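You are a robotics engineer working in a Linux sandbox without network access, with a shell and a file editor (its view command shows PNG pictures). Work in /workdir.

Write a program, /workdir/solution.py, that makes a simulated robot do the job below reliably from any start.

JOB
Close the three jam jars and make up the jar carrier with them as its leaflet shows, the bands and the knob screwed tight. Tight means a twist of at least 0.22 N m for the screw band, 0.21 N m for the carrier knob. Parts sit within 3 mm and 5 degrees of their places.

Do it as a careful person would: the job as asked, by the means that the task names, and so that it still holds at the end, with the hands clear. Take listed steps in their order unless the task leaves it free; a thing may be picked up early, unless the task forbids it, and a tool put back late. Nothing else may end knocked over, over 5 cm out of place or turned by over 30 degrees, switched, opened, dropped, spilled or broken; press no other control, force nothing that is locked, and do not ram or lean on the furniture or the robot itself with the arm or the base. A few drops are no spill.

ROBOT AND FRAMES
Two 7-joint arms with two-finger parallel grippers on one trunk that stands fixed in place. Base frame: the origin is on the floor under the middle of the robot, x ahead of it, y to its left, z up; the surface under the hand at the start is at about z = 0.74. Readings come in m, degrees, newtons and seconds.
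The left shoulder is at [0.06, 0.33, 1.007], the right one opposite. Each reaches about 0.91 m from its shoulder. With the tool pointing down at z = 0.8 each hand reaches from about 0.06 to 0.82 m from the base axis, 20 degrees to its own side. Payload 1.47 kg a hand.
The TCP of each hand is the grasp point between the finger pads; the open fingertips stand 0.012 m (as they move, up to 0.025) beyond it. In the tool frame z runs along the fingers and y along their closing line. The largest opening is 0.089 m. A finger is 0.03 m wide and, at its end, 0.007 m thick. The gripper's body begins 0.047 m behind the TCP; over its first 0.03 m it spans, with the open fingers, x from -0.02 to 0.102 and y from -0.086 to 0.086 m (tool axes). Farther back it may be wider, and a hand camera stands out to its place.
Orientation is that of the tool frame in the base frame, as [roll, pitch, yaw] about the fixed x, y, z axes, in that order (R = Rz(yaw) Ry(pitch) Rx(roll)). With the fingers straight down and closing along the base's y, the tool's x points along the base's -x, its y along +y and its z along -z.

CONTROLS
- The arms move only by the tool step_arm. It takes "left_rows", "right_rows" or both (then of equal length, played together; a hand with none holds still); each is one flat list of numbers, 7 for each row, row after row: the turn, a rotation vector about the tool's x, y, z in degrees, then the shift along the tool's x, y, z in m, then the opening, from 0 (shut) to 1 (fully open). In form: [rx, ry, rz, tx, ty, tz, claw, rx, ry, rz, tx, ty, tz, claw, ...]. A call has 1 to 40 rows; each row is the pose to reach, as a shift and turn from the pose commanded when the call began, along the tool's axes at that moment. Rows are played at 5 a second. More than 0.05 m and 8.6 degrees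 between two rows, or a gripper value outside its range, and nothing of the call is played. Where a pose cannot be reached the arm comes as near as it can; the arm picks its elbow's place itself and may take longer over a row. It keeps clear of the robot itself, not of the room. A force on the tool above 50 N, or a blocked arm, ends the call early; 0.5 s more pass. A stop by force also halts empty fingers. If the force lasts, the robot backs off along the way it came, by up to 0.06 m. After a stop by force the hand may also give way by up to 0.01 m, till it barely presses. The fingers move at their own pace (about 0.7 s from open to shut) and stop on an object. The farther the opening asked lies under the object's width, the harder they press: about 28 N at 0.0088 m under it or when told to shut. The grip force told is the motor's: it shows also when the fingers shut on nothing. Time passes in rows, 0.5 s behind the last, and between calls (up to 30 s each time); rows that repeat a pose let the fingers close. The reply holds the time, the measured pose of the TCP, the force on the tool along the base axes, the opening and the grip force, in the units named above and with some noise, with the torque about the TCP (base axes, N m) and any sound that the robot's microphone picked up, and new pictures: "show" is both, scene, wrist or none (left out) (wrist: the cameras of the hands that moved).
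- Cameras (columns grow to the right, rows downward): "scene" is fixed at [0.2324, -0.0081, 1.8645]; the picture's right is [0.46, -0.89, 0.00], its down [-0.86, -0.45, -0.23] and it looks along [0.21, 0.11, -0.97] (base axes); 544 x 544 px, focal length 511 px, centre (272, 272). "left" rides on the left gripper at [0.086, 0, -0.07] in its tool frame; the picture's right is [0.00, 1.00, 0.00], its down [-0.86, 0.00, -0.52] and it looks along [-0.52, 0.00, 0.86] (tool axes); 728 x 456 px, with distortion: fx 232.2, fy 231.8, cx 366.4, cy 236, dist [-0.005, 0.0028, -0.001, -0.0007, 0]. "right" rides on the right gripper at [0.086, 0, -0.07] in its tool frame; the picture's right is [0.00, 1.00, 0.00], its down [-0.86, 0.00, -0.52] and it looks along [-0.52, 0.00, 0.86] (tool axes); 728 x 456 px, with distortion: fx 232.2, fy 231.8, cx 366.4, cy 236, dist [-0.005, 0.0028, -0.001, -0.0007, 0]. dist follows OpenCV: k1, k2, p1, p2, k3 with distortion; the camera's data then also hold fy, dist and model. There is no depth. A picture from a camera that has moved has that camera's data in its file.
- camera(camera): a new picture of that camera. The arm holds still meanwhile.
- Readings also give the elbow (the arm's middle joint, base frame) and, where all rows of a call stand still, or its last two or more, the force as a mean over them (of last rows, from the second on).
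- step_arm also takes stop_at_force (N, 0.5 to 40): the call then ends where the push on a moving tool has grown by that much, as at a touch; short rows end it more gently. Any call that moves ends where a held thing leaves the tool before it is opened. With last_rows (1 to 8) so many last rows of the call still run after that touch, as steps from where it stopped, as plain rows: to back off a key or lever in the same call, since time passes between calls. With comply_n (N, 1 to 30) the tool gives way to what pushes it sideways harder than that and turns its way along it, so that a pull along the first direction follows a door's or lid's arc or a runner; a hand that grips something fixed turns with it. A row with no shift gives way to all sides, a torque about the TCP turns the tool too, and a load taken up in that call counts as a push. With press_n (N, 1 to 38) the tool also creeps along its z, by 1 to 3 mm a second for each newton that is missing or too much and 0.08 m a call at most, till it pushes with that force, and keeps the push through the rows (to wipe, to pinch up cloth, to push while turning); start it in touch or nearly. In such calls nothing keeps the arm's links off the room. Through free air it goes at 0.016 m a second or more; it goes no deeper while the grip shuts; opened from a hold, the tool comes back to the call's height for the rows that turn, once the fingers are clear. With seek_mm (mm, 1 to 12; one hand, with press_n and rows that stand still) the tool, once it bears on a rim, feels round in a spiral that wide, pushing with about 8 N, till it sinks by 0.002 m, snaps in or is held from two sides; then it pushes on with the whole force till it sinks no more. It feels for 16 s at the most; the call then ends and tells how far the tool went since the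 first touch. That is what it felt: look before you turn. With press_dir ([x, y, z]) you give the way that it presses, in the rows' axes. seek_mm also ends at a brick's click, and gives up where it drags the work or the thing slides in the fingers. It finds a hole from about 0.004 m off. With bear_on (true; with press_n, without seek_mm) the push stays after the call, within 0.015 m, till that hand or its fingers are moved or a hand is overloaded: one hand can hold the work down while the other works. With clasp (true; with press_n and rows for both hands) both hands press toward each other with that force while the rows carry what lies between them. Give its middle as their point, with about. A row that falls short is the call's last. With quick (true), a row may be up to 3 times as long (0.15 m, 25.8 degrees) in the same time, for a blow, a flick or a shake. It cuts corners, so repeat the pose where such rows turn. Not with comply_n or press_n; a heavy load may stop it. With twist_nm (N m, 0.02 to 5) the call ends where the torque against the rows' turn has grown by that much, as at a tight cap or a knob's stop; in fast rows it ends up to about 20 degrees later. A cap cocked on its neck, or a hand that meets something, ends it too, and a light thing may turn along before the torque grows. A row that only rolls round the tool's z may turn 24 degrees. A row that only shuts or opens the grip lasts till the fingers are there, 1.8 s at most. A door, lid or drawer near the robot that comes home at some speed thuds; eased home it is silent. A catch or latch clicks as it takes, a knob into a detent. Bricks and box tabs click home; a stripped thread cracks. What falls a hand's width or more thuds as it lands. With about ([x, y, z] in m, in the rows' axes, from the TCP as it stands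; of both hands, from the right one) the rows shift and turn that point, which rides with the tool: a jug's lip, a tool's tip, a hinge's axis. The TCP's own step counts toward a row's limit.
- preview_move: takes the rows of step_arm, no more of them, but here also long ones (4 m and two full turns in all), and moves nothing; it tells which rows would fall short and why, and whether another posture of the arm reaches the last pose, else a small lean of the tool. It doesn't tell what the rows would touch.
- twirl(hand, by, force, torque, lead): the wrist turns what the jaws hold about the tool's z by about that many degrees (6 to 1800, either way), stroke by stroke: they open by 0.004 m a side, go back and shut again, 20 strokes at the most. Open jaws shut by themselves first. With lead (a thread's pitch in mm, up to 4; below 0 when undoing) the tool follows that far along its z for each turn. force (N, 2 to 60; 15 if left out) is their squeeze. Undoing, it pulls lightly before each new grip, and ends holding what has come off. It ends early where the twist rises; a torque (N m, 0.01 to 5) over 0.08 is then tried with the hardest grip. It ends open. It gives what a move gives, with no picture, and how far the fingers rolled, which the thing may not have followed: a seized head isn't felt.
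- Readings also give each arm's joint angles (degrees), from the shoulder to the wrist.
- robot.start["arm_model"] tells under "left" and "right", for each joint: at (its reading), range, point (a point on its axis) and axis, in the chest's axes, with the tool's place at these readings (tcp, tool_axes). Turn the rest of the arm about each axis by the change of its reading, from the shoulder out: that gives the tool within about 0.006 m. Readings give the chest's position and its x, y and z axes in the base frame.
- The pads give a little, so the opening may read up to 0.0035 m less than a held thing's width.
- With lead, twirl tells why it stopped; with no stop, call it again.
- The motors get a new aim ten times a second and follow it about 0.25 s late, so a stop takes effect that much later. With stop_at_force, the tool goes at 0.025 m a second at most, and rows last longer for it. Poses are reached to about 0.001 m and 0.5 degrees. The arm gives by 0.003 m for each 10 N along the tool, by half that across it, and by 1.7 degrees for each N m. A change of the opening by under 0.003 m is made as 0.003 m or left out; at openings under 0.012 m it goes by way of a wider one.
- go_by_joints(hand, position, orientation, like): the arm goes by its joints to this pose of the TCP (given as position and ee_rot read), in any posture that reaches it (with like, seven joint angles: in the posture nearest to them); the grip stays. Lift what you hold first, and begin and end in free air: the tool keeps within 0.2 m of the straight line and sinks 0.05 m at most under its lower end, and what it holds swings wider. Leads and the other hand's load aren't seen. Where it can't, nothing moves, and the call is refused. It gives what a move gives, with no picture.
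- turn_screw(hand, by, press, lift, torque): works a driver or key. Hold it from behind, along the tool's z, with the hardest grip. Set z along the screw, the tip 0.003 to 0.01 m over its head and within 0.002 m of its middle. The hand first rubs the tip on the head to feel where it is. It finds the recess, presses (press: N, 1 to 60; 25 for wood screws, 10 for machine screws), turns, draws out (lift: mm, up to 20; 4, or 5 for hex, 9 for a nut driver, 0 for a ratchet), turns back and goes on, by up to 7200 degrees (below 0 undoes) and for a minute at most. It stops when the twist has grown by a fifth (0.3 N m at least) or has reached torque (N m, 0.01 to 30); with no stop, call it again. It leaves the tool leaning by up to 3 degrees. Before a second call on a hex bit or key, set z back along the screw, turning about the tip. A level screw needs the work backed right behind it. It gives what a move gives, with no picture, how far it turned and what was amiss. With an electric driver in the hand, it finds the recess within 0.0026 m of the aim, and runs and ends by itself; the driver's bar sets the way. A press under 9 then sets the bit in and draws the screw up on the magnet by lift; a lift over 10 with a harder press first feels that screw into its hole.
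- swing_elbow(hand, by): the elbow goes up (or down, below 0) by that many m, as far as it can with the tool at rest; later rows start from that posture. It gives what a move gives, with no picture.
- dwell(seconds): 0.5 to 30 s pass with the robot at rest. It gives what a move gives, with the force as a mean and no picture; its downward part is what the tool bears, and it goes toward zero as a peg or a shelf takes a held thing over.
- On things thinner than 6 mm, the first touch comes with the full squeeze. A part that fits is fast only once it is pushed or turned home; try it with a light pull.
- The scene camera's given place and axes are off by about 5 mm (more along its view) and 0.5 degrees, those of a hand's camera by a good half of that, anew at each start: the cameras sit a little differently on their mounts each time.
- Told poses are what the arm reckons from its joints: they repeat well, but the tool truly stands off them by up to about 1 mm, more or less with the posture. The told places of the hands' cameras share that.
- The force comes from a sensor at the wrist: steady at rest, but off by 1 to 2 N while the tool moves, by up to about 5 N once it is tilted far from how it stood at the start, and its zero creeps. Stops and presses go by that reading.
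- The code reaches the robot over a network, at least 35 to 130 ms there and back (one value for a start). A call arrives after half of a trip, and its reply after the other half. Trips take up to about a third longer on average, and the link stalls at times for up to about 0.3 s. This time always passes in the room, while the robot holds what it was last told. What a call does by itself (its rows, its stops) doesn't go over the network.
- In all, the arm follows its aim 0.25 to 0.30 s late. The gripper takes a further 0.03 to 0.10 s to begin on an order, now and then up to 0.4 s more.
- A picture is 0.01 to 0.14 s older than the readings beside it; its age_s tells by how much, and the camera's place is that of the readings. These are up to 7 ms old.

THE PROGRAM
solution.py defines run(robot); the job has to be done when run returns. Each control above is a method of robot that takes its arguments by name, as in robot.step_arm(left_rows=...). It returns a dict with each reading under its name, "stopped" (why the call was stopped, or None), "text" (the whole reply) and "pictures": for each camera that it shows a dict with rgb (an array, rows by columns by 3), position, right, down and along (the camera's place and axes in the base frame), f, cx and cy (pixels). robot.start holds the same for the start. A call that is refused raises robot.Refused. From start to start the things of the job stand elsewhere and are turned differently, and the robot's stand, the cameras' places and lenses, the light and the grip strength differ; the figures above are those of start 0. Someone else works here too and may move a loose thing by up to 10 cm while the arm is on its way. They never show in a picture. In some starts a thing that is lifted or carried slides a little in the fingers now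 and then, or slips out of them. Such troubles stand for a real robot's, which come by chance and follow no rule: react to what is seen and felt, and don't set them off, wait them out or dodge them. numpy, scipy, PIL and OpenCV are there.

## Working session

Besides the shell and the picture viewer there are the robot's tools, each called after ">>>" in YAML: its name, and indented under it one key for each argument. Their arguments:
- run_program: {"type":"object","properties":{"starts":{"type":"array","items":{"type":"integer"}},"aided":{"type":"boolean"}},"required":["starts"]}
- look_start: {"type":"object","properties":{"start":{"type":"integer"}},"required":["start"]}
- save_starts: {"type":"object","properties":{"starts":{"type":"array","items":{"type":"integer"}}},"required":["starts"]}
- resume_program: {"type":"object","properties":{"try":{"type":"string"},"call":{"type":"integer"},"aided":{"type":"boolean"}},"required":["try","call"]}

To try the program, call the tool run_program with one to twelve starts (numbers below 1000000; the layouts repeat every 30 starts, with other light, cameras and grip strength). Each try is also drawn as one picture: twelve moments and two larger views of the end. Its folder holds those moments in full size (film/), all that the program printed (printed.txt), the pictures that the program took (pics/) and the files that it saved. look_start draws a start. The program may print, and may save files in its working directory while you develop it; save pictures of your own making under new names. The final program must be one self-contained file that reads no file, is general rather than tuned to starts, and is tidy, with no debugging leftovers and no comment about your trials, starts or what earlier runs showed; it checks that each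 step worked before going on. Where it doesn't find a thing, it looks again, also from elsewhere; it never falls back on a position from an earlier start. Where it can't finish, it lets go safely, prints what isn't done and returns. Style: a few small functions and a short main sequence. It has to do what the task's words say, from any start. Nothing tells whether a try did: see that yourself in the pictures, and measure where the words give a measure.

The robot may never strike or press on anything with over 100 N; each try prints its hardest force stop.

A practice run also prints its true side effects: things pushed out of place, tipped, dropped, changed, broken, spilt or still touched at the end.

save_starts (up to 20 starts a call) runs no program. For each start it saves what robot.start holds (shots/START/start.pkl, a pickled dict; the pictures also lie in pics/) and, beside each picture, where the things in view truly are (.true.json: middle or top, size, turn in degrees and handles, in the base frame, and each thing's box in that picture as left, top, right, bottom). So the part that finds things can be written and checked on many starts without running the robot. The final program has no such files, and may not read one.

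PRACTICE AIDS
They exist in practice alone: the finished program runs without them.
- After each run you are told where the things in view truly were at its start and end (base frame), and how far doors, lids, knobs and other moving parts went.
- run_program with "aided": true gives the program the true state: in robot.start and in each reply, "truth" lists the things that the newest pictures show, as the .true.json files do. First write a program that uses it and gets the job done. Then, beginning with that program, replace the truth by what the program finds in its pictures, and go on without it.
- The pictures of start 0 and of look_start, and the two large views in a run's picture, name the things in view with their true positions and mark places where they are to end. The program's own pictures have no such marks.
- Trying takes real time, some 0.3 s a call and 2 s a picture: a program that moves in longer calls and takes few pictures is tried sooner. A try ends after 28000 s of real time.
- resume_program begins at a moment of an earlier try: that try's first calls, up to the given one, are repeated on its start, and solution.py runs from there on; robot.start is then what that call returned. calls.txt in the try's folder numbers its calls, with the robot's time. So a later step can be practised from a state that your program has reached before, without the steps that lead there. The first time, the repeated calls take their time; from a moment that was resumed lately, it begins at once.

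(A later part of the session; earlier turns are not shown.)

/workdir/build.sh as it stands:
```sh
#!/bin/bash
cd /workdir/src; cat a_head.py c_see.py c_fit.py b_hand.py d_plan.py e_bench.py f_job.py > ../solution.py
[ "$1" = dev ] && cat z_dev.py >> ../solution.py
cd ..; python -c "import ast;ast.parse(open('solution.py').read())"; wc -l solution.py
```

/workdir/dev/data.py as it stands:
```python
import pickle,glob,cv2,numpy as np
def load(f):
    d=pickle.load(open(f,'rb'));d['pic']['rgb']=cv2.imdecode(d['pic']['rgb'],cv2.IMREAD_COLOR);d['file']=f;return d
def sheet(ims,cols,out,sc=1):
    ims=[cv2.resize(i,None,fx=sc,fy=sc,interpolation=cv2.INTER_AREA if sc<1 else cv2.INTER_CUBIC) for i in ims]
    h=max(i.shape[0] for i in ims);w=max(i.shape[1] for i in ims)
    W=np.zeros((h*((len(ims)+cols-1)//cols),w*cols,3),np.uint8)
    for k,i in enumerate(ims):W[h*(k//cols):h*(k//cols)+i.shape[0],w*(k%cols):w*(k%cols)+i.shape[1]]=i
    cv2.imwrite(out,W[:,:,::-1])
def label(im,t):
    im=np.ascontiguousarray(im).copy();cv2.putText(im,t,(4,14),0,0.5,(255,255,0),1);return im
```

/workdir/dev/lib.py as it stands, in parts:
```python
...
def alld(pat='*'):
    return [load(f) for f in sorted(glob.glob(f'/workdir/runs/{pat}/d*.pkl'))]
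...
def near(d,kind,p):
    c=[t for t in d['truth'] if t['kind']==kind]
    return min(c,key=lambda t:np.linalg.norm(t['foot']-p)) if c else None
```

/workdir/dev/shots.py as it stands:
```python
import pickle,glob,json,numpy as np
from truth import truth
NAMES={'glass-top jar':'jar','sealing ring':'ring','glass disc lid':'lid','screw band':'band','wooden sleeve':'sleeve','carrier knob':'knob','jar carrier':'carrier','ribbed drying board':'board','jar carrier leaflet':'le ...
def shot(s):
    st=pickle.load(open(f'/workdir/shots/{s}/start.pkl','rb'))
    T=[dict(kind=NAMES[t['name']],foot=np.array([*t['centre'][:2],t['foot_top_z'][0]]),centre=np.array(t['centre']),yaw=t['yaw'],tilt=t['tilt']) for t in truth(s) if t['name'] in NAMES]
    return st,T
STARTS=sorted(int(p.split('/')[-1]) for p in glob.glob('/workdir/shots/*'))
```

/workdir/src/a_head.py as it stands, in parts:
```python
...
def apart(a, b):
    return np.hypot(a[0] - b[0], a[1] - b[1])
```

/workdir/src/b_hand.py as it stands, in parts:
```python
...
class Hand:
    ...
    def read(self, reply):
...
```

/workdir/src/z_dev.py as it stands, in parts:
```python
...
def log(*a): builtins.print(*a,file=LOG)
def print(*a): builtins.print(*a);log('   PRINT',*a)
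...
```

```bash
cd /workdir && cat src/f_job.py
```

```text
@dataclass
class Plan:
    cost: float
    hand: Hand
    part: Thing
    tilt: float
    turn: float


class Job(Bench):
    """The steps of the work."""

    def plan(self, kind, goal, below, upright):
        """The best hand, part and way to hold it for bringing a part to the goal, if there is one."""
        plans, parts = [], [t for t in self.loose if t.kind == kind]
        for hand, tilt in product(self.hands, [0] if upright else [0, 10, 20, 30, 40]):
            _, put_cost = best_turn(hand, kind, goal, tilt, self.things(below + parts))
            for part in parts if put_cost < np.inf else []:
                turn, take_cost = self.take_turn(hand, part, tilt)
                cost = put_cost + take_cost + tilt / 20 + apart(part.foot, hand.shoulder) + apart(goal, hand.shoulder)
                plans.append(Plan(cost, hand, part, tilt, turn))
        return min((p for p in plans if p.cost < np.inf), key=lambda p: p.cost, default=None)

    def take_turn(self, hand, part, tilt):
        boards = [t for t in self.fixtures if t.kind == 'board']
        if part.kind == 'ring' and part.foot[2] > TABLE + BOARD_TOP / 2:
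            turns = boards[0].yaw + np.array([-90, 90])
            return best_turn(hand, 'ring', part.foot, tilt, self.things([part, *boards]), turns)
        return best_turn(hand, part.kind, part.foot, tilt, self.things([part]))

    def take(self, plan):
        hand, part, kind = plan.hand, plan.part, KINDS[plan.part.kind]
        frame, offset = tool_frame(plan.turn, plan.tilt), hold_offset(part.kind, plan.tilt)
        self.other(hand).park()
        if abs(hand.joints[2]) > 45:
            hand.park()
        hand.opening = kind.opening
        hand.travel(level(part.foot - frame @ offset, part.foot[2] + kind.height + 0.10), frame, TABLE + 0.21)
        foot = spot(hand.look(), part.kind, part.foot, 0.02)
        if foot is None:
            raise Trouble(f'the {part.kind} is no longer where it stood')
        part.foot, position = foot, foot - frame @ offset
        hand.settle(level(position, foot[2] + kind.height + 0.04), frame)
        if locate(hand.look(), part.kind, foot, 0.003) is None:
            raise Trouble(f'the {part.kind} is no longer where it stood')
        touch = part.kind == 'ring'
        hand.move(position - 0.002 * touch * UP, frame, stop_at_force=3 if touch else 6)
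        if hand.position[2] > position[2] + 0.003:
            raise Trouble(f'the fingers met something over the {part.kind}')
        self.grasp(hand, part, plan.tilt)
        self.loose.remove(part)

    def grasp(self, hand, part, tilt):
        """Shuts the fingers on a standing part, and makes sure by their gap and by sight that they have it."""
        kind = KINDS[part.kind]
        hand.grip(0)
        if abs(hand.width - kind.width) < 0.003:
            x, _, z = hand.frame.T @ (part.foot + kind.height * UP - hand.position)
            lie = np.array([x, hold_offset(part.kind, tilt)[1], z, tilt])
            hand.hold = Hold(part, lie, np.zeros(4))
            seen, share = hand.see_hold(hand.look(), 0.002)
            hand.hold.bias = (seen - lie) * np.all(abs(seen - lie) < [0.002, 0.002, 0.002, 3])
            if share > 0.3 and np.all(abs(seen - lie) < [0.004, 0.004, 0.004, 8]):
                return
        hand.hold = None
        hand.grip(kind.opening)
        raise Trouble(f'the fingers missed the {part.kind}')

    def carry(self, hand, goal, turn, halt=False):
        """Carries the held thing upright till its foot is at the goal, never higher than it has to be.

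        With halt it stops short of the carrier."""
        hold, kind = hand.hold, KINDS[hand.hold.part.kind]
        feet = self.route(hand, hand.position + hand.frame @ hold.foot(), goal) + CLEARANCE * UP
        ends = (hand.position, azimuth(hand.frame[:, 1]) + 90), (goal, turn)
        turns = np.linspace(*(azimuth(p - hand.shoulder) + hand.wrist_angle(p, t) for p, t in ends), len(feet))
        frames = np.array([tool_frame(t, hold.lie[3]) for t in turns])
        positions = feet - frames @ hold.foot()
        body = np.r_[gripper_points(hand.width)[::2], hold.foot() + disc(0, kind.radius) @ hold.frame().T]
        rises = headroom(positions[:, None] + body @ frames.swapaxes(1, 2), self.things())
        positions[:, 2] += np.max(rises * (np.linalg.norm(feet[:, None] - feet, axis=2) < 0.04), axis=1)
        poses = [(level(hand.position, positions[0, 2]), frames[0]), *zip(positions, frames)]
        end = goal - frames[-1] @ hold.foot()
        if halt:
            outside = np.flatnonzero(np.linalg.norm(feet - self.carrier.foot, axis=1) > 0.14)
            hand.follow(poses[:max(outside, default=-1) + 2], step=0.02)
        elif end[2] > positions[-1, 2] - 0.005:
            hand.follow([*poses, (end, frames[-1])], step=0.02)
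        else:
            hand.follow(poses, step=0.02)
            hand.move(end, frames[-1], stop_at_force=6)

    def turn_at(self, hand, goal, below):
        """The turn of the hand for putting the held thing at the goal."""
        kind = hand.hold.part.kind
        turn, cost = best_turn(hand, kind, goal, hand.hold.lie[3], self.things(below))
        if cost == np.inf:
            raise Trouble(f'this hand cannot bring the {kind} to its place')
        return turn

    def bring(self, hand, place):
        """Carries the held thing over its seat, looking at how it lies before it enters the carrier; tells the turn."""
        kind = hand.hold.part.kind
        seat = self.seat(kind, place)
        turn, hover = self.turn_at(hand, seat, self.stacks[place]), level(seat, TABLE + KINDS[kind].hover)
        self.carry(hand, hover, turn, halt=True)
        hand.review_hold(hand.look())
        self.carry(hand, hover, turn)
        return turn

    def lower(self, hand, goal, turn, entry):
        """Lowers the held thing upright till it bears on something; tells how far over the goal that is."""
        frame = tool_frame(turn, hand.hold.lie[3])
        position = goal - frame @ hand.hold.foot()
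        hand.move(level(position, hand.position[2]), frame)
        hand.settle(position + (entry + 0.006) * UP, frame)
        hand.move(position - 0.005 * UP, frame, stop_at_force=2 if hand.hold.part.kind == 'ring' else 4)
        return hand.position[2] - position[2]

    def put_on(self, hand, place):
        """Puts the held thing on its seat, feeling for the way in where it meets a rim."""
        kind = hand.hold.part.kind
        for _ in range(3):
            expected = self.seat(kind, place)
            turn = self.bring(hand, place)
            view = hand.look()
            hand.review_hold(view)
            self.see_carrier(hand, view)
            if apart(self.seat(kind, place), expected) > 0.01:
                continue
            goal = self.see_seat(view, kind, place)
            short = self.lower(hand, goal, turn, KINDS[kind].entry - KINDS[kind].seat)
            if short > 0.0025 and kind != 'ring':
                shift = hand.seek()
                short, goal = short + shift[2], level(goal + shift, goal[2])
            if short < 0.0025:
                return self.leave(hand, goal)
        raise Trouble(f'the {kind} does not go onto its seat')

    def set_down(self, hand, at):
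        """Puts the held thing on the table, feeling for it."""
        self.carry(hand, at + CLEARANCE * UP, self.turn_at(hand, at, []))
        hand.move(hand.position - (CLEARANCE + SAG) * UP, stop_at_force=3)
        self.loose.append(self.leave(hand, at))

    def leave(self, hand, foot):
        """Lets go of the held thing, whose foot is at this place, and draws the hand up off it."""
        part = hand.hold.part
        part.foot = foot
        hand.let_go(part.kind)
        hand.move(level(hand.position, foot[2] + KINDS[part.kind].height + 0.075))
        return part

    def check_seated(self, hand, part):
        foot = seated(hand.look(), part.kind, part.foot - RING_DROP * (part.kind == 'ring') * UP)
        if foot is None:
            raise Trouble(f'the {part.kind} does not sit in its place')
        part.foot = foot

    def choose(self, kind, place):
        """A plan for bringing a part to its place; the part first goes by way of the table if it has to change hands."""
        for _ in range(3):
            plan = self.plan(kind, self.seat(kind, place), self.stacks[place], kind not in ('jar', 'lid', 'sleeve'))
            if plan:
                return plan
            at = self.free_spots(self.hands)[0][0]
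            plan = self.plan(kind, at, [], kind == 'ring')
            if plan:
                self.take(plan)
                self.set_down(plan.hand, at)
        raise Trouble(f'no {kind} is within reach')

    def fit(self, kind, place):
        """Brings a part of this kind to its place; a closed jar has its band tightened on the way."""
        self.draw_carrier_near()
        plan = self.choose(kind, place)
        self.take(plan)
        if kind == 'closed jar':
            self.tighten_band(plan.hand, self.other(plan.hand))
        part = self.put_on(plan.hand, place)
        self.check_seated(plan.hand, part)
        self.stacks[place].append(part)
        self.wanted[kind] -= 1

    def insist(self, step, *arguments):
        """Does a step; after trouble it empties the hands, looks at everything anew and tries again."""
        for _ in range(3):
            try:
                return step(*arguments)
            except Trouble as trouble:
                print('Looking again:', trouble)
                self.empty_hands()
                self.survey()
        return step(*arguments)

    def empty_hands(self):
        for hand in self.hands:
            if hand.hold:
                with suppress(Trouble):
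                    self.set_down(hand, self.free_spots([hand])[0][0])

    def draw_carrier_near(self):
        """Draws the carrier by its post till an upright hand reaches all its places."""
        def far(shift, margin):
            places = [*(level(p, TABLE + 0.14) for p in pockets(self.carrier)), level(self.carrier.foot, TABLE + 0.205)]
            return not all(any(h.reaches(p + shift + margin * heading(azimuth(p - h.shoulder)), tool_frame(0))
                               for h in self.hands) for p in places)

        if not far(0, 0):
            return
        others = [*self.fixtures, *self.loose]
        shifts = [length * heading(way) for length in np.arange(0.01, 0.17, 0.01) for way in range(90, 271, 10)]
        shifts = [s for s in shifts if not far(s, 0.012)
                  and room(self.carrier.foot + np.linspace(0.2, 1, 5)[:, None] * s, others).min() > 0.105]
        if not shifts:
            return
        hand = min(self.hands, key=lambda h: apart(self.carrier.foot, h.shoulder))
        self.other(hand).park()
        position = level(self.carrier.foot, POST_TOP - 0.012)
        frame = hand.leaning(position + 0.06 * UP, tool_frame(azimuth(position - hand.shoulder)))
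        hand.opening = 0.04
        hand.travel(position + 0.06 * UP, frame, TABLE + 0.21)
        self.see_carrier(hand, hand.look())
        if apart(self.carrier.foot, position) < 0.01:
            hand.move(level(self.carrier.foot, position[2]), frame, stop_at_force=6)
            hand.grip(0)
            hand.slide(shifts[0], stop_at_force=30)
            hand.grip(0.04)
            self.shift_carrier(level(hand.position, TABLE), self.carrier.yaw)
            hand.move(hand.position + 0.06 * UP)
            self.see_carrier(hand, hand.look(), 30)

    def reach_thread(self, place, height, most):
        """Brings the hand with the longest stroke over the topmost part at a place; tells it and its stroke."""
        part, others = self.stacks[place][-1], self.things(self.stacks[place])
        foot = level(part.foot, TABLE + height - KINDS[part.kind].grip)
        strokes = {hand: longest_stroke(hand, part.kind, foot, others, most) for hand in self.hands}
        hand = max(self.hands, key=lambda h: strokes[h][1] * (1 if h.parked else 2))
        turn, length = strokes[hand]
        if length < 30:
            raise Trouble(f'there is no room to turn the {part.kind}')
        self.other(hand).park()
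        hand.opening = KINDS[part.kind].width + 0.01
        hand.travel(level(foot, TABLE + height + 0.07), tool_frame(turn), TABLE + 0.18)
        self.check_seated(hand, part)
        return hand, level(part.foot, TABLE + height), turn, length

    def run_band_down(self, place):
        """Screws the band down as far as it goes with the jar standing free."""
        hand, position, turn, length = self.reach_thread(place, 0.111, 120)
        hand.run_on(position, turn, length)
        self.loose.append(Thing('closed jar', level(position, TABLE + KINDS['jar'].seat)))
        self.stacks[place] = []
        self.wanted['closed jar'] += 1

    def see_height(self, hand, part, travel):
        """Where a part is that has run down its thread by up to this much."""
        view, foot = hand.look(), part.foot - travel / 2 * UP
        change, _ = fit_edges(view, outline(view, part.kind, foot), foot, [*sideways(0.004), [0, 0, travel / 2, 0, 0, 0]])
        return foot + change[:3]

    def tighten_band(self, hand, holder):
        """Holds the closed jar out over bare table, where the holder has it by its side while the band is tightened."""
        station, frame = self.station(hand, holder)
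        way, hold = frame[:, 2], hand.hold
        aside = level(station - 0.2 * way, TABLE + 0.31)
        self.carry(hand, level(station, TABLE + CLEARANCE), 0)
        holder.grip(FULL_OPENING)
        holder.swing_to(aside, frame, SIDEWAYS_JOINTS)
        try:
            hand.review_hold(hand.look())
            upright = tool_frame(0, hold.lie[3])
            hand.settle(station + 0.063 * UP - upright @ hold.lie[:3], upright)
            top = hand.position + hand.frame @ hold.lie[:3]
            holder.slide(top - 0.063 * UP - 0.1 * way - holder.position)
            holder.slide(top - 0.063 * UP - holder.position, stop_at_force=8)
            holder.grip(0)
            if abs(holder.width - KINDS['jar'].width) > 0.003:
                raise Trouble('the second hand missed the jar')
            self.turn_band(hand, top)
        finally:
            holder.grip(FULL_OPENING)
            holder.slide(station - 0.1 * way - holder.position if apart(holder.position, station) < 0.1 else 0 * way)
            holder.slide(aside - holder.position)
            holder.park()

    def turn_band(self, hand, top):
        """Tightens the band while the other hand has the jar, and takes the jar back in any case."""
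        part = hand.hold.part
        hand.let_go('band')
        try:
            hand.tighten('band', top, 0, 90, 8, 3)
        finally:
            hand.move(top, tool_frame(0))
            hand.hold = Hold(part, np.array([0, 0, 0.004, 0]), np.zeros(4))
            hand.grip(0)
        hand.review_hold(hand.look())

    def screw_knob(self):
        hand, position, turn, length = self.reach_thread(3, 0.176, 270)
        hand.tighten('knob', position, turn, length, 16, 8)
        hand.move(position + 0.05 * UP)
        knob = self.stacks[3][-1]
        knob.foot = self.see_height(hand, knob, 0.008)

    def make_up(self):
        self.survey()
        self.calibrate()
        for kind in ('jar', 'ring', 'lid', 'band'):
            supply = np.mean([t.foot for t in self.loose if t.kind == kind] or [self.carrier.foot], axis=0)
            for place in sorted(range(3), key=lambda k: -apart(self.seat(kind, k), supply)):
                self.insist(self.fit, kind, place)
                if kind == 'band':
                    self.insist(self.run_band_down, place)
                    self.insist(self.fit, 'closed jar', place)
        self.insist(self.fit, 'sleeve', 3)
        self.insist(self.fit, 'knob', 3)
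        self.insist(self.screw_knob)


def run(robot):
    job = Job(robot)
    try:
        job.make_up()
        print('The carrier is made up; the bands and the knob are tight.')
    except (Trouble, robot.Refused) as trouble:
        print('Not finished:', trouble)
        job.empty_hands()
    for hand in job.hands:
        hand.park()
```

```bash
cd /workdir && ls; ls -d tries/027* 2>/dev/null || ls -d */027* ; cat dev/lib.py; cat dev/rep.py
```

```text
build.sh
dev
exp
exp.sh
m_scene.png
old
pics
runs
shots
solution.py
src
start0
stats.py
t.png
t.py
t2.png
runs/027_start31
runs/027_start47
runs/027_start48
runs/027_start49
runs/027_start60
runs/027_start61
runs/027_start62
runs/027_start63
import sys;sys.path.insert(0,'/workdir/dev')
exec(''.join(open(f'/workdir/src/{n}.py').read() for n in('a_head','c_see','c_fit','b_hand','d_plan','e_bench','f_job')))
np.set_printoptions(precision=3,suppress=True,linewidth=200)
from data import *
from shots import shot,STARTS
def alld(pat='*'):
    return [load(f) for f in sorted(glob.glob(f'/workdir/runs/{pat}/d*.pkl'))]
import re
def tagged(pat,rx):
    """(picture, following log line) for the pictures whose following lines match rx"""
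    out=[]
    for r in sorted(sum((glob.glob('/workdir/runs/'+a) for a in pat.split()),[])):
        n=None
        for l in open(r+'/log.txt'):
            if l.startswith('   PIC'): n=int(l.split()[1])
            elif n is not None and re.search(rx,l):
                out.append((load(f'{r}/d{n:03d}.pkl'),l));n=None
    return out
def vw(d): return View(d['pic'],d.get('mount',np.zeros(6)))
def near(d,kind,p):
    c=[t for t in d['truth'] if t['kind']==kind]
    return min(c,key=lambda t:np.linalg.norm(t['foot']-p)) if c else None
import sys,re,glob,numpy as np
for r in sorted(sum((glob.glob('/workdir/runs/'+a) for a in sys.argv[1:]),[])):
    L=open(r+'/log.txt').read().split('\n');print('==',r[14:],len(L));tw=[];errs=[];sh=[];t='0'
    for i,l in enumerate(L):
        if l[:1].isdigit():t=l.split()[0]
        show=False
        if l.startswith('   LOC'):
            m=re.search(r'ERR \[ *(\S+) +(\S+)',l)
            if m: errs.append(np.hypot(float(m[1]),float(m[2])));show=errs[-1]>2
            show|=' None share' in l
        elif l.startswith('   HOLD'):
            m=re.search(r'(0\.0\d+) \[([^\]]*)\] share (\S+)',l);v=np.array(m[2].split(),float)
            tr=re.search(r'TRUE \(array\(\[([^\]]*)\]\), (\d+)',l)
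            big=tr and (abs(np.array(tr[1].split(','),float))[:2].max()>2 or int(tr[2])>2 or abs(float(tr[1].split(',')[2]))>(3.5 if 'band' in l else 1.5))
            show=big or float(m[3])<0.4 and m[1]!='0.012' or (m[1]=='0.002' and 'grasp' not in l and (abs(v)>[1.5,1.5,3.5 if 'band' in l else 2,2.5]).any()) or 'grasp' in l and (abs(v)>[2,2,2,3]).any()
        elif l.startswith('   SHORT'): show=abs(float(l.split()[-1]))>2.4
        elif l.startswith('   TWIST'): tw.append(float(l.split()[-1]))
        elif l.startswith(('   PRINT','   SEEK','   HEIGHT','DEVERR','Traceback')): show=True
        elif 'left the tool' in l or 'heard' in l or 'blocked' in l or 'above 50' in l: print('  ',l[:70],'...',l[l.find(' w '):][:150])
        if show: print('  ',t,re.sub(r' +',' ',l.replace('array',''))[:170])
    print('   twists',tw,'loc err p50/p95',np.percentile(errs or [0],[50,95]).round(1))
```

```bash
cd /workdir && grep -n "run_on\|run_band_down" runs/027_start47/log.txt | cut -c1-190 | head -40; grep -n "HEIGHT\|HOLD closed" runs/027_start4[78]/log.txt | cut -c1-200 | head -20; ls exp dev
```

```text
377:489.8 l move<run_on<run_band_down [0.6716, 0.0344, 0.8508] [-179.8, 0.2, 6.5] F [-0.3, 0.4, 0.0] T 0.0 w 0.0669 q 33 44 
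378:491.2 l grip<stroke<run_on [0.6715, 0.0342, 0.8508] [-179.8, 0.2, 6.5] F [-0.1, 0.2, -0.3] T 0.0 w 0.0568 q 33 44 
379:493.4 l stroke<run_on<run_band_down [0.6721, 0.035, 0.8505] [-179.9, 0.2, -113.4] F [0.6, 0.5, 2.7] T 0.01 w 0.0568 q 49 -70 
380:494.8 l grip<let_go<run_on [0.6714, 0.0346, 0.8487] [179.7, 0.0, -113.4] F [0.3, 0.4, -0.2] T 0.0 w 0.0671 q 49 -70 
381:499.0 l move<run_on<run_band_down [0.6716, 0.0343, 0.8515] [-179.9, 0.1, 6.7] F [0.0, 0.2, 0.0] T 0.01 w 0.0671 q 33 45 
382:500.4 l grip<stroke<run_on [0.6716, 0.0342, 0.8516] [-179.9, 0.1, 6.7] F [0.1, 0.6, 0.1] T 0.01 w 0.0568 q 33 45 
383:502.6 l stroke<run_on<run_band_down [0.6717, 0.034, 0.8515] [-179.9, -0.2, -113.1] F [-0.4, 0.0, 4.1] T 0.01 w 0.0568 q 49 -70 
384:504.4 l grip<let_go<run_on [0.6715, 0.0339, 0.8515] [-179.9, -0.2, -113.1] F [0.1, 0.3, -0.1] T 0.0 w 0.0669 q 49 -70 
385:508.5 l move<run_on<run_band_down [0.6722, 0.0344, 0.8513] [180.0, 0.1, 6.8] F [0.0, 0.5, 0.0] T 0.0 w 0.0669 q 30 44 
386:509.9 l grip<stroke<run_on [0.6722, 0.0343, 0.8513] [179.9, 0.1, 6.8] F [0.1, 0.3, 0.0] T 0.0 w 0.0561 q 30 44 
387:512.1 l stroke<run_on<run_band_down [0.6719, 0.0339, 0.8512] [179.9, 0.0, -113.3] F [-0.2, 0.3, 3.7] T 0.02 w 0.0561 q 47 -70 
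388:513.5 l grip<let_go<run_on [0.6718, 0.0349, 0.8482] [179.9, 0.0, -113.3] F [0.1, 0.4, -0.2] T -0.01 w 0.0664 q 47 -70 
389:517.5 l move<run_on<run_band_down [0.6724, 0.0344, 0.8505] [179.8, 0.1, 6.6] F [0.0, 0.4, -0.2] T 0.0 w 0.0664 q 31 44 
390:519.1 l grip<stroke<run_on [0.6724, 0.0344, 0.8505] [179.8, 0.1, 6.6] F [0.1, 0.4, -0.1] T 0.0 w 0.0568 q 31 44 
391:521.3 l stroke<run_on<run_band_down [0.6723, 0.0336, 0.8505] [179.8, 0.0, -113.3] F [-1.0, 0.5, 3.2] T 0.0 w 0.0568 q 49 -70 
392:522.7 l grip<let_go<run_on [0.6721, 0.0345, 0.8484] [179.8, 0.0, -113.3] F [-0.1, 0.3, 0.1] T 0.0 w 0.0671 q 49 -70 
393:526.9 l move<run_on<run_band_down [0.6716, 0.0342, 0.8507] [179.9, 0.2, 6.8] F [0.0, 0.5, -0.1] T 0.0 w 0.0669 q 30 44 
394:528.5 l grip<stroke<run_on [0.6715, 0.0342, 0.8507] [179.9, 0.2, 6.8] F [0.2, 0.3, 0.1] T 0.0 w 0.0568 q 30 44 
395:530.6 l stroke<run_on<run_band_down [0.6718, 0.0342, 0.8507] [179.9, 0.0, -113.4] F [-0.8, 0.1, 3.2] T 0.02 w 0.0568 q 48 -70 
396:532.0 l grip<let_go<run_on [0.6718, 0.0341, 0.8488] [179.9, 0.0, -113.4] F [-0.1, 0.3, -0.3] T 0.0 w 0.0669 q 48 -70 
397:536.2 l move<run_on<run_band_down [0.6717, 0.0345, 0.8508] [-180.0, -0.1, 6.7] F [0.1, 0.5, -0.3] T 0.0 w 0.0669 q 32 44 
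398:537.6 l grip<stroke<run_on [0.6718, 0.0344, 0.8511] [-180.0, -0.2, 6.7] F [0.2, 0.3, -0.2] T 0.0 w 0.0561 q 32 44 
399:539.8 l stroke<run_on<run_band_down [0.6725, 0.0334, 0.8514] [179.9, -0.3, -113.5] F [-0.5, 0.2, 3.8] T 0.03 w 0.0561 q 49 -70 
400:541.6 l grip<let_go<run_on [0.6725, 0.0333, 0.8514] [179.9, -0.2, -113.5] F [0.1, 0.5, 0.0] T 0.0 w 0.0664 q 48 -70 
401:545.8 l move<run_on<run_band_down [0.6721, 0.0337, 0.8514] [-179.8, 0.2, 6.4] F [0.0, 0.4, -0.2] T 0.0 w 0.0664 q 30 43 
402:547.2 l grip<stroke<run_on [0.6719, 0.0341, 0.8513] [-179.9, 0.2, 6.4] F [0.3, 0.1, -0.2] T 0.01 w 0.0568 q 30 43 
403:549.4 l stroke<run_on<run_band_down [0.6724, 0.0338, 0.8512] [-179.9, 0.1, -113.1] F [0.0, 0.5, 3.3] T 0.01 w 0.0568 q 47 -70 
404:550.7 l grip<let_go<run_on [0.6723, 0.034, 0.8485] [-179.9, 0.1, -113.1] F [0.1, 0.5, -0.1] T 0.0 w 0.0671 q 47 -70 
runs/027_start47/log.txt:418:   HOLD closed jar grasp<take 0.002 [ 1.2 -0.3 -5.3  0.6] share 0.65 TRUE (array([ 1.6, -1.1, -5.5]), 0)
runs/027_start47/log.txt:449:   HOLD closed jar grasp<take 0.002 [ 1.2 -0.4 -5.3  0.5] share 0.63 TRUE (array([ 1.7, -0.7, -5.5]), 0)
runs/027_start47/log.txt:480:   HOLD closed jar grasp<take 0.002 [ 1.2 -0.1 -5.4  0.9] share 0.61 TRUE (array([ 1.8, -0. , -5.5]), 1)
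runs/027_start47/log.txt:512:   HOLD closed jar grasp<take 0.002 [ 1.4 -0.4 -5.   1.5] share 0.63 TRUE (array([ 1.7, -0.7, -5.5]), 0)
runs/027_start48/log.txt:417:   HOLD closed jar grasp<take 0.002 [-0.5 -0.1  0.2  0.3] share 0.76 TRUE (array([-0.8, -0.2,  0.5]), 0)
runs/027_start48/log.txt:423:   HOLD closed jar review_hold<tighten_band 0.002 [0.  0.2 0.4 1.3] share 0.71 TRUE (array([-0.7,  0.3,  0.2]), 0)
runs/027_start48/log.txt:424:   HOLD closed jar review_hold<tighten_band 0.012 [0.  0.2 0.4 1.3] share 0.71 TRUE (array([-0.7,  0.3,  0.2]), 0)
runs/027_start48/log.txt:443:   HOLD closed jar review_hold<turn_band 0.002 [ 0.2 -0.2 -0.9  1.4] share 0.72 TRUE (array([-0.1, -0.1, -2. ]), 0)
runs/027_start48/log.txt:444:   HOLD closed jar review_hold<turn_band 0.012 [ 0.3 -0.2 -0.9  1.4] share 0.72 TRUE (array([-0.1, -0.1, -2. ]), 0)
runs/027_start48/log.txt:451:   HOLD closed jar review_hold<bring 0.002 [ 0.4 -0.1 -1.5  0.3] share 0.77 TRUE (array([-0.1, -0.3, -1.8]), 0)
runs/027_start48/log.txt:452:   HOLD closed jar review_hold<bring 0.012 [ 0.4 -0.1 -1.5  0.3] share 0.77 TRUE (array([-0.1, -0.3, -1.8]), 0)
runs/027_start48/log.txt:455:   HOLD closed jar review_hold<put_on 0.002 [ 0.1  0.1 -1.4  0.2] share 0.73 TRUE (array([-0. ,  0.2, -1.6]), 0)
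runs/027_start48/log.txt:456:   HOLD closed jar review_hold<put_on 0.012 [ 0.1  0.1 -1.4  0.2] share 0.72 TRUE (array([-0. ,  0.2, -1.6]), 0)
runs/027_start48/log.txt:546:   HOLD closed jar grasp<take 0.002 [ 0.9  0.1 -2.1  0.3] share 0.53 TRUE (array([ 0.8, -0.3, -2.5]), 0)
runs/027_start48/log.txt:552:   HOLD closed jar review_hold<tighten_band 0.002 [ 1.4 -0.1 -2.1  2. ] share 0.67 TRUE (array([ 1.7, -0.3, -2.7]), 0)
runs/027_start48/log.txt:553:   HOLD closed jar review_hold<tighten_band 0.012 [ 1.4 -0.1 -2.1  2. ] share 0.68 TRUE (array([ 1.7, -0.3, -2.7]), 0)
runs/027_start48/log.txt:581:   HOLD closed jar review_hold<turn_band 0.002 [ 0.2 -0.2  0.2  0.5] share 0.71 TRUE (array([ 0.2,  0.3, -0.5]), 0)
runs/027_start48/log.txt:582:   HOLD closed jar review_hold<turn_band 0.012 [ 0.2 -0.2  0.2  0.5] share 0.71 TRUE (array([ 0.2,  0.3, -0.5]), 0)
runs/027_start48/log.txt:589:   HOLD closed jar review_hold<bring 0.002 [-0.1 -0.2  0.4  0.5] share 0.71 TRUE (array([ 0.1, -0.3,  0. ]), 0)
runs/027_start48/log.txt:590:   HOLD closed jar review_hold<bring 0.012 [-0.1 -0.2  0.4  0.5] share 0.71 TRUE (array([ 0.1, -0.3,  0. ]), 0)
dev:
c1.py
data.py
e1.py
e2.py
ed.py
geo.py
h1.py
h2.py
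h3.py
ik.py
k1.py
k2.py
kin.py
lib.py
lib0.py
m1.py
mont.py
mounts.pkl
o1.py
p1.py
p2.py
p3.py
r1.py
r2.py
reach.py
rep.py
rh.py
s1.py
s2.py
s3.py
shots.py
truth.py
v1.py
v2.py
v3.py
v4.py
v5.py

exp:
drop1.py
drop2.py
table1.py
table2.py
```

```bash
cd /workdir && cat dev/data.py; cat > dev/b1.py <<'EOF'
from lib import *
import glob,re
for r in sorted(glob.glob('/workdir/runs/0[12]*')):
    try: L=open(r+'/log.txt').read().split('\n')
    except: continue
    out=[];pend=None;n=None
    for l in L:
        if 'stroke<run_on' in l and 'grip<' not in l:
            m=re.search(r'\[([^\]]*)\] \[[^\]]*\] F \[([^\]]*)\] T (\S+)',l)
            p=np.array(m[1].split(','),float)
            if pend is None: pend=dict(p=p,f=[],n=0)
            pend['f'].append(float(m[2].split(',')[2]));pend['n']+=1
        elif l.startswith('   PIC') and pend:
            n=int(l.split()[1])
            try: d=load(f'{r}/d{n:03d}.pkl')
            except: continue
            t=near(d,'band',pend['p']-[0,0,0.035])
            if t is not None and apart(t['foot'],pend['p'])<0.01:
                out.append((round((t['foot'][2]-0.814)*1000,1),pend['n'],round(np.mean(pend['f']),1)))
            pend=None
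    if out: print(r[14:],out)
EOF
python dev/b1.py 2>&1 | sed 's/np.float64//g' | tail -60
```

```text
import pickle,glob,cv2,numpy as np
def load(f):
    d=pickle.load(open(f,'rb'));d['pic']['rgb']=cv2.imdecode(d['pic']['rgb'],cv2.IMREAD_COLOR);d['file']=f;return d
def sheet(ims,cols,out,sc=1):
    ims=[cv2.resize(i,None,fx=sc,fy=sc,interpolation=cv2.INTER_AREA if sc<1 else cv2.INTER_CUBIC) for i in ims]
    h=max(i.shape[0] for i in ims);w=max(i.shape[1] for i in ims)
    W=np.zeros((h*((len(ims)+cols-1)//cols),w*cols,3),np.uint8)
    for k,i in enumerate(ims):W[h*(k//cols):h*(k//cols)+i.shape[0],w*(k%cols):w*(k%cols)+i.shape[1]]=i
    cv2.imwrite(out,W[:,:,::-1])
def label(im,t):
    im=np.ascontiguousarray(im).copy();cv2.putText(im,t,(4,14),0,0.5,(255,255,0),1);return im
019_start35 [((2.0), 7, (3.7)), ((0.0), 7, (4.1)), ((0.0), 7, (3.5))]
020_start34 [((0.0), 7, (4.0)), ((4.0), 7, (4.0)), ((5.0), 7, (3.2))]
020_start36 [((0.0), 7, (4.9)), ((0.0), 7, (3.0))]
020_start38 [((3.0), 7, (3.8)), ((3.0), 7, (3.5)), ((2.0), 7, (3.4))]
020_start39 [((3.0), 7, (3.5)), ((0.0), 7, (5.6)), ((0.0), 7, (3.3))]
020_start40 [((5.0), 7, (3.2)), ((3.0), 7, (3.8)), ((1.0), 7, (2.9))]
021_start41 [((1.0), 7, (3.3)), ((0.0), 7, (3.3)), ((0.0), 7, (3.2))]
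021_start42 [((0.0), 7, (3.8)), ((3.0), 7, (4.9)), ((0.0), 7, (3.8))]
021_start43 [((4.0), 7, (3.9)), ((0.0), 7, (6.4)), ((1.0), 7, (3.3))]
021_start44 [((2.0), 7, (4.9)), ((3.0), 7, (4.6)), ((2.0), 7, (4.4))]
021_start46 [((4.0), 7, (4.9)), ((0.0), 7, (3.9)), ((3.0), 7, (3.6))]
021_start48 [((0.0), 7, (3.4)), ((0.0), 7, (3.7))]
026_start45 [((0.0), 7, (3.7)), ((3.0), 7, (4.0)), ((3.0), 7, (3.2))]
027_start47 [((5.0), 7, (3.4))]
027_start48 [((0.0), 7, (3.8)), ((3.0), 7, (2.9)), ((4.0), 7, (2.4))]
```

```bash
cd /workdir && cat dev/s1.py; python dev/s1.py '026*' '027*' | cut -c1-170; python dev/s1.py '02[01]*' | cut -c1-170; cat exp.sh; cat exp/drop2.py | head -40
```

```text
import re,glob,sys,numpy as np,collections
D=collections.defaultdict(list)
for f in sum((glob.glob(f'/workdir/runs/{a}/log.txt') for a in sys.argv[1:]),[]):
    for l in open(f):
        m=re.match(r'   (LOC|HOLD) (closed jar|\w+) (\w+)\S* (.*)share (\S+)',l)
        if m and not(m[1]=='HOLD' and m[4].startswith('0.012')):
            e=re.search(r'ERR \[ *(\S+) +(\S+)',l)
            D[m[1],m[3],m[2]].append((float(m[5]),np.hypot(float(e[1]),float(e[2])) if e else 0))
for k in sorted(D):
    a=np.array(D[k]);print(*k,len(a),'share low',np.sort(a[:,0])[:5],'med',np.median(a[:,0]),'err',np.percentile(a[:,1],[50,90,100]).round(1))
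HOLD grasp band 9 share low [0.8  0.81 0.91 0.92 0.93] med 0.93 err [0. 0. 0.]
HOLD grasp closed jar 10 share low [0.53 0.56 0.61 0.63 0.63] med 0.64 err [0. 0. 0.]
HOLD grasp jar 31 share low [0.64 0.64 0.71 0.72 0.74] med 0.83 err [0. 0. 0.]
HOLD grasp knob 1 share low [0.77] med 0.77 err [0. 0. 0.]
HOLD grasp lid 18 share low [0.52 0.75 0.77 0.77 0.77] med 0.8 err [0. 0. 0.]
HOLD grasp ring 29 share low [0.7  0.71 0.73 0.74 0.75] med 0.77 err [0. 0. 0.]
HOLD grasp sleeve 1 share low [0.91] med 0.91 err [0. 0. 0.]
HOLD review_hold band 15 share low [0.55 0.59 0.65 0.71 0.75] med 0.89 err [0. 0. 0.]
HOLD review_hold closed jar 17 share low [0.48 0.6  0.67 0.68 0.69] med 0.71 err [0. 0. 0.]
HOLD review_hold jar 55 share low [0.21 0.27 0.57 0.6  0.62] med 0.83 err [0. 0. 0.]
HOLD review_hold knob 1 share low [0.77] med 0.77 err [0. 0. 0.]
HOLD review_hold lid 37 share low [0.68 0.7  0.77 0.77 0.77] med 0.85 err [0. 0. 0.]
HOLD review_hold ring 51 share low [0.67 0.68 0.68 0.71 0.72] med 0.82 err [0. 0. 0.]
HOLD review_hold sleeve 1 share low [0.89] med 0.89 err [0. 0. 0.]
LOC check_seated band 7 share low [0.71 0.72 0.76 0.76 0.79] med 0.76 err [0.6 0.8 0.8]
LOC check_seated closed jar 3 share low [0.77 0.77 0.81] med 0.77 err [0.9 1.3 1.4]
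LOC check_seated jar 7 share low [0.28 0.41 0.83 0.85 0.91] med 0.85 err [ 0.7  7.4 16.9]
LOC check_seated knob 2 share low [0.67 0.77] med 0.72 err [1.4 1.6 1.6]
LOC check_seated lid 3 share low [0.64 0.65 0.7 ] med 0.65 err [1.7 2.  2.1]
LOC check_seated ring 3 share low [0.69 0.73 0.78] med 0.73 err [1.5 1.6 1.6]
LOC check_seated sleeve 1 share low [0.57] med 0.57 err [1. 1. 1.]
LOC jar closed 2 share low [0.71 0.76] med 0.735 err [1. 1. 1.]
LOC see_carrier carrier 103 share low [0.3  0.45 0.48 0.51 0.52] med 0.63 err [0.7 1.2 1.7]
LOC see_seat jar 27 share low [0.2  0.26 0.26 0.28 0.31] med 0.58 err [0.4 1.3 1.6]
LOC see_seat lid 3 share low [0.42 0.48 0.52] med 0.48 err [2.3 3.6 3.9]
LOC see_seat mouth 20 share low [0.3  0.36 0.36 0.39 0.48] med 0.685 err [0.4 2.1 8. ]
LOC spot band 9 share low [0.53 0.64 0.92 0.99 1.  ] med 1.0 err [0.8 1.2 1.6]
LOC spot carrier 1 share low [0.45] med 0.45 err [1.2 1.2 1.2]
LOC spot closed jar 10 share low [0.64 0.65 0.65 0.67 0.67] med 0.675 err [1.6 2.1 2.1]
LOC spot jar 31 share low [0.81 0.85 0.86 0.91 0.91] med 0.97 err [0.7 1.2 1.6]
LOC spot knob 1 share low [0.81] med 0.81 err [1.7 1.7 1.7]
LOC spot lid 18 share low [0.47 0.51 0.56 0.56 0.57] med 0.615 err [0.6 1.6 2.7]
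LOC spot ring 29 share low [0.86 0.86 0.89 0.9  0.9 ] med 0.95 err [0.6 1.2 1.7]
LOC spot sleeve 1 share low [0.99] med 0.99 err [0.2 0.2 0.2]
LOC take band 9 share low [0.56 0.73 0.91 0.99 1.  ] med 1.0 err [0.8 1.1 1.2]
LOC take closed jar 10 share low [0.44 0.45 0.45 0.47 0.49] med 0.51 err [2.2 3.1 3.2]
LOC take jar 31 share low [0.83 0.85 0.87 0.87 0.87] med 0.91 err [0.7 1.2 1.5]
LOC take knob 1 share low [0.72] med 0.72 err [2. 2. 2.]
LOC take lid 18 share low [0.53 0.64 0.66 0.72 0.72] med 0.745 err [0.5 1.3 1.8]
LOC take ring 29 share low [0.81 0.81 0.81 0.82 0.82] med 0.85 err [0.6 1.2 1.8]
LOC take sleeve 1 share low [0.96] med 0.96 err [0.2 0.2 0.2]
HOLD grasp band 34 share low [0.79 0.81 0.88 0.89 0.91] med 0.955 err [0. 0. 0.]
HOLD grasp jar 48 share low [0.67 0.73 0.74 0.76 0.76] med 0.835 err [0. 0. 0.]
HOLD grasp knob 9 share low [0.75 0.78 0.78 0.8  0.8 ] med 0.8 err [0. 0. 0.]
HOLD grasp lid 37 share low [0.61 0.61 0.7  0.72 0.74] med 0.81 err [0. 0. 0.]
HOLD grasp ring 44 share low [0.53 0.68 0.68 0.68 0.7 ] med 0.77 err [0. 0. 0.]
HOLD grasp sleeve 9 share low [0.83 0.87 0.9  0.91 0.91] med 0.91 err [0. 0. 0.]
HOLD review_hold band 141 share low [0.2  0.23 0.25 0.27 0.29] med 0.73 err [0. 0. 0.]
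HOLD review_hold jar 46 share low [0.59 0.65 0.65 0.67 0.67] med 0.84 err [0. 0. 0.]
HOLD review_hold knob 9 share low [0.78 0.8  0.81 0.83 0.83] med 0.83 err [0. 0. 0.]
HOLD review_hold lid 38 share low [0.63 0.66 0.7  0.71 0.72] med 0.83 err [0. 0. 0.]
HOLD review_hold ring 42 share low [0.49 0.66 0.67 0.68 0.68] med 0.81 err [0. 0. 0.]
HOLD review_hold sleeve 9 share low [0.83 0.84 0.87 0.88 0.9 ] med 0.9 err [0. 0. 0.]
LOC check_seated band 62 share low [0.51 0.63 0.64 0.64 0.65] med 0.8 err [0.9 1.4 2.7]
LOC check_seated jar 46 share low [0.62 0.79 0.79 0.79 0.8 ] med 0.88 err [0.6 1.  1.3]
LOC check_seated knob 8 share low [0.66 0.67 0.73 0.73 0.73] med 0.73 err [0.5 1.1 1.2]
LOC check_seated lid 34 share low [0.42 0.42 0.43 0.46 0.47] med 0.65 err [0.7 1.5 4.9]
LOC check_seated ring 40 share low [0.55 0.6  0.62 0.66 0.66] med 0.71 err [0.6 1.  1.3]
LOC check_seated sleeve 9 share low [0.59 0.63 0.67 0.67 0.68] med 0.68 err [0.8 1.2 1.4]
LOC see_carrier carrier 223 share low [0.13 0.48 0.49 0.55 0.55] med 0.67 err [0.6 1.1 1.5]
LOC see_seat jar 41 share low [0.62 0.64 0.65 0.66 0.66] med 0.77 err [0.6 1.2 1.5]
LOC see_seat lid 32 share low [0.35 0.36 0.39 0.4  0.42] med 0.605 err [1.2 2.5 4.2]
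LOC see_seat mouth 36 share low [0.18 0.21 0.42 0.55 0.58] med 0.88 err [0.5 1.  1.4]
LOC spot band 35 share low [0.47 0.85 0.88 0.96 0.97] med 1.0 err [0.7 1.2 2. ]
LOC spot carrier 1 share low [0.77] med 0.77 err [1.4 1.4 1.4]
LOC spot jar 51 share low [0.85 0.85 0.86 0.88 0.88] med 0.97 err [0.7 1.1 1.2]
LOC spot knob 20 share low [0.28 0.3  0.34 0.34 0.48] med 0.805 err [0.2 1.9 4. ]
LOC spot lid 38 share low [0.18 0.38 0.42 0.45 0.45] med 0.64 err [0.7 1.2 1.7]
LOC spot ring 44 share low [0.51 0.84 0.88 0.89 0.89] med 0.925 err [0.7 1.4 1.8]
LOC spot sleeve 9 share low [0.94 0.96 0.96 0.97 0.97] med 0.97 err [0.5 1.1 1.1]
LOC take band 35 share low [0.   0.67 0.92 0.96 0.99] med 1.0 err [0.7 1.1 1.8]
LOC take jar 51 share low [0.   0.   0.03 0.8  0.83] med 0.91 err [0.6 1.1 1.3]
LOC take knob 11 share low [0.58 0.67 0.72 0.73 0.73] med 0.75 err [0.5 0.9 1.5]
LOC take lid 37 share low [0.53 0.55 0.55 0.55 0.6 ] med 0.71 err [0.8 1.4 2. ]
LOC take ring 44 share low [0.52 0.73 0.77 0.78 0.78] med 0.845 err [0.8 1.6 1.8]
LOC take sleeve 9 share low [0.84 0.91 0.94 0.94 0.96] med 0.96 err [0.7 1.  1.2]
#!/bin/bash
# builds solution.py from the sources, the logger and an experiment that defines trial(job)
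cd /workdir; ./build.sh dev >/dev/null
cat >> solution.py <<'F'
def make_up(self): trial(self)
Job.make_up=make_up
F
cat $1 >> solution.py; python -c "import ast;ast.parse(open('solution.py').read())"
def tru(job,hand,kind,p):
    hand.look();t=nearest(kind,p);return t
def trial(job):
    hand=job.hands[0];hand.opening=0
    p0=hand.position.copy();R=hand.frame.copy()
    foot=level(p0,0.748)
    for h,off in ((0.14,0),(0.18,0)):
        hand.move(p0+0.03*UP,R);hand.settle(p0+h*UP+off*R[:,0],R)
        hand.grip(0.06)
        hand.grip(0.07)
        t=tru(job,hand,'jar',foot);print(h,off,t['foot'],t['tilt'])
        if t['tilt']>3 or apart(t['foot'],foot)>0.004: return
        hand.settle(level(t['foot'],p0[2]),R);hand.grip(0)
    hand.move(p0+0.04*UP,R)
    at=np.array([0.5,-0.03,0.0])
    for h,tilt in ((0.08,0),(0.08,3),(0.08,6),(0.12,3),(0.08,10),(0.08,15)):
        hand.move(level(hand.position,0.88),tool_frame(0));hand.move(level(at,0.88));hand.move(level(at,0.829+h),tool_frame(0,tilt))
        hand.grip(0.06)
        hand.grip(0.08)
        t=tru(job,hand,'jar',level(at,0.74));print('table',h,tilt,t['foot'],t['tilt'])
        if t['tilt']>3: return
        hand.move(level(t['foot'],0.9),tool_frame(0));hand.settle(level(t['foot'],0.829),tool_frame(0));hand.grip(0)
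def run(robot):
    job=Job(Spy(robot));trial(job)
```

```bash
cd /workdir && cat > dev/v6.py <<'EOF'
from lib import *
ims=[]
for pat in ['027_start48','021_start44']:
  seen={}
  for d in alld(pat):
    if d['tag'].startswith('put_on') and d.get('hold'):
        k=d['hold']['kind'];seen[k]=seen.get(k,0)+1
        if seen[k]==2 and k in('jar','ring','lid','band'): ims.append(label(d['pic']['rgb'][:,100:640],pat+k))
sheet(ims,4,'/workdir/t.png',0.85)
EOF
python dev/v6.py; grep -h "CARRIER" runs/027_start48/log.txt | head -30
```

```text
   CARRIER [ 0.5946 -0.0509  0.74  ] -57.7 share 0.51 -0.7
   CARRIER [ 0.5955 -0.0514  0.74  ] -54.5 share 0.19 2.5
   CARRIER [ 0.5942 -0.0513  0.74  ] -54.5 share 0.23 2.5
   CARRIER [ 0.5951 -0.0507  0.74  ] -54.6 share 0.34 2.4
   CARRIER [ 0.5951 -0.0508  0.74  ] -54.6 share 0.56 2.4
   CARRIER [ 0.5946 -0.0512  0.74  ] -54.7 share 0.37 2.3
   CARRIER [ 0.5954 -0.0513  0.74  ] -54.8 share 0.51 2.2
   CARRIER [ 0.595  -0.0508  0.74  ] -54.7 share 0.51 2.3
   CARRIER [ 0.594  -0.0512  0.74  ] -55.0 share 0.38 2.0
   CARRIER [ 0.5954 -0.0516  0.74  ] -54.5 share 0.51 2.5
   CARRIER [ 0.5953 -0.0514  0.74  ] -54.9 share 0.50 2.1
   CARRIER [ 0.5953 -0.0513  0.74  ] -54.7 share 0.44 2.3
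   CARRIER [ 0.5944 -0.0511  0.74  ] -55.6 share 0.44 1.4
   CARRIER [ 0.594  -0.0511  0.74  ] -55.5 share 0.47 1.5
   CARRIER [ 0.5951 -0.0506  0.74  ] -54.7 share 0.58 2.3
```

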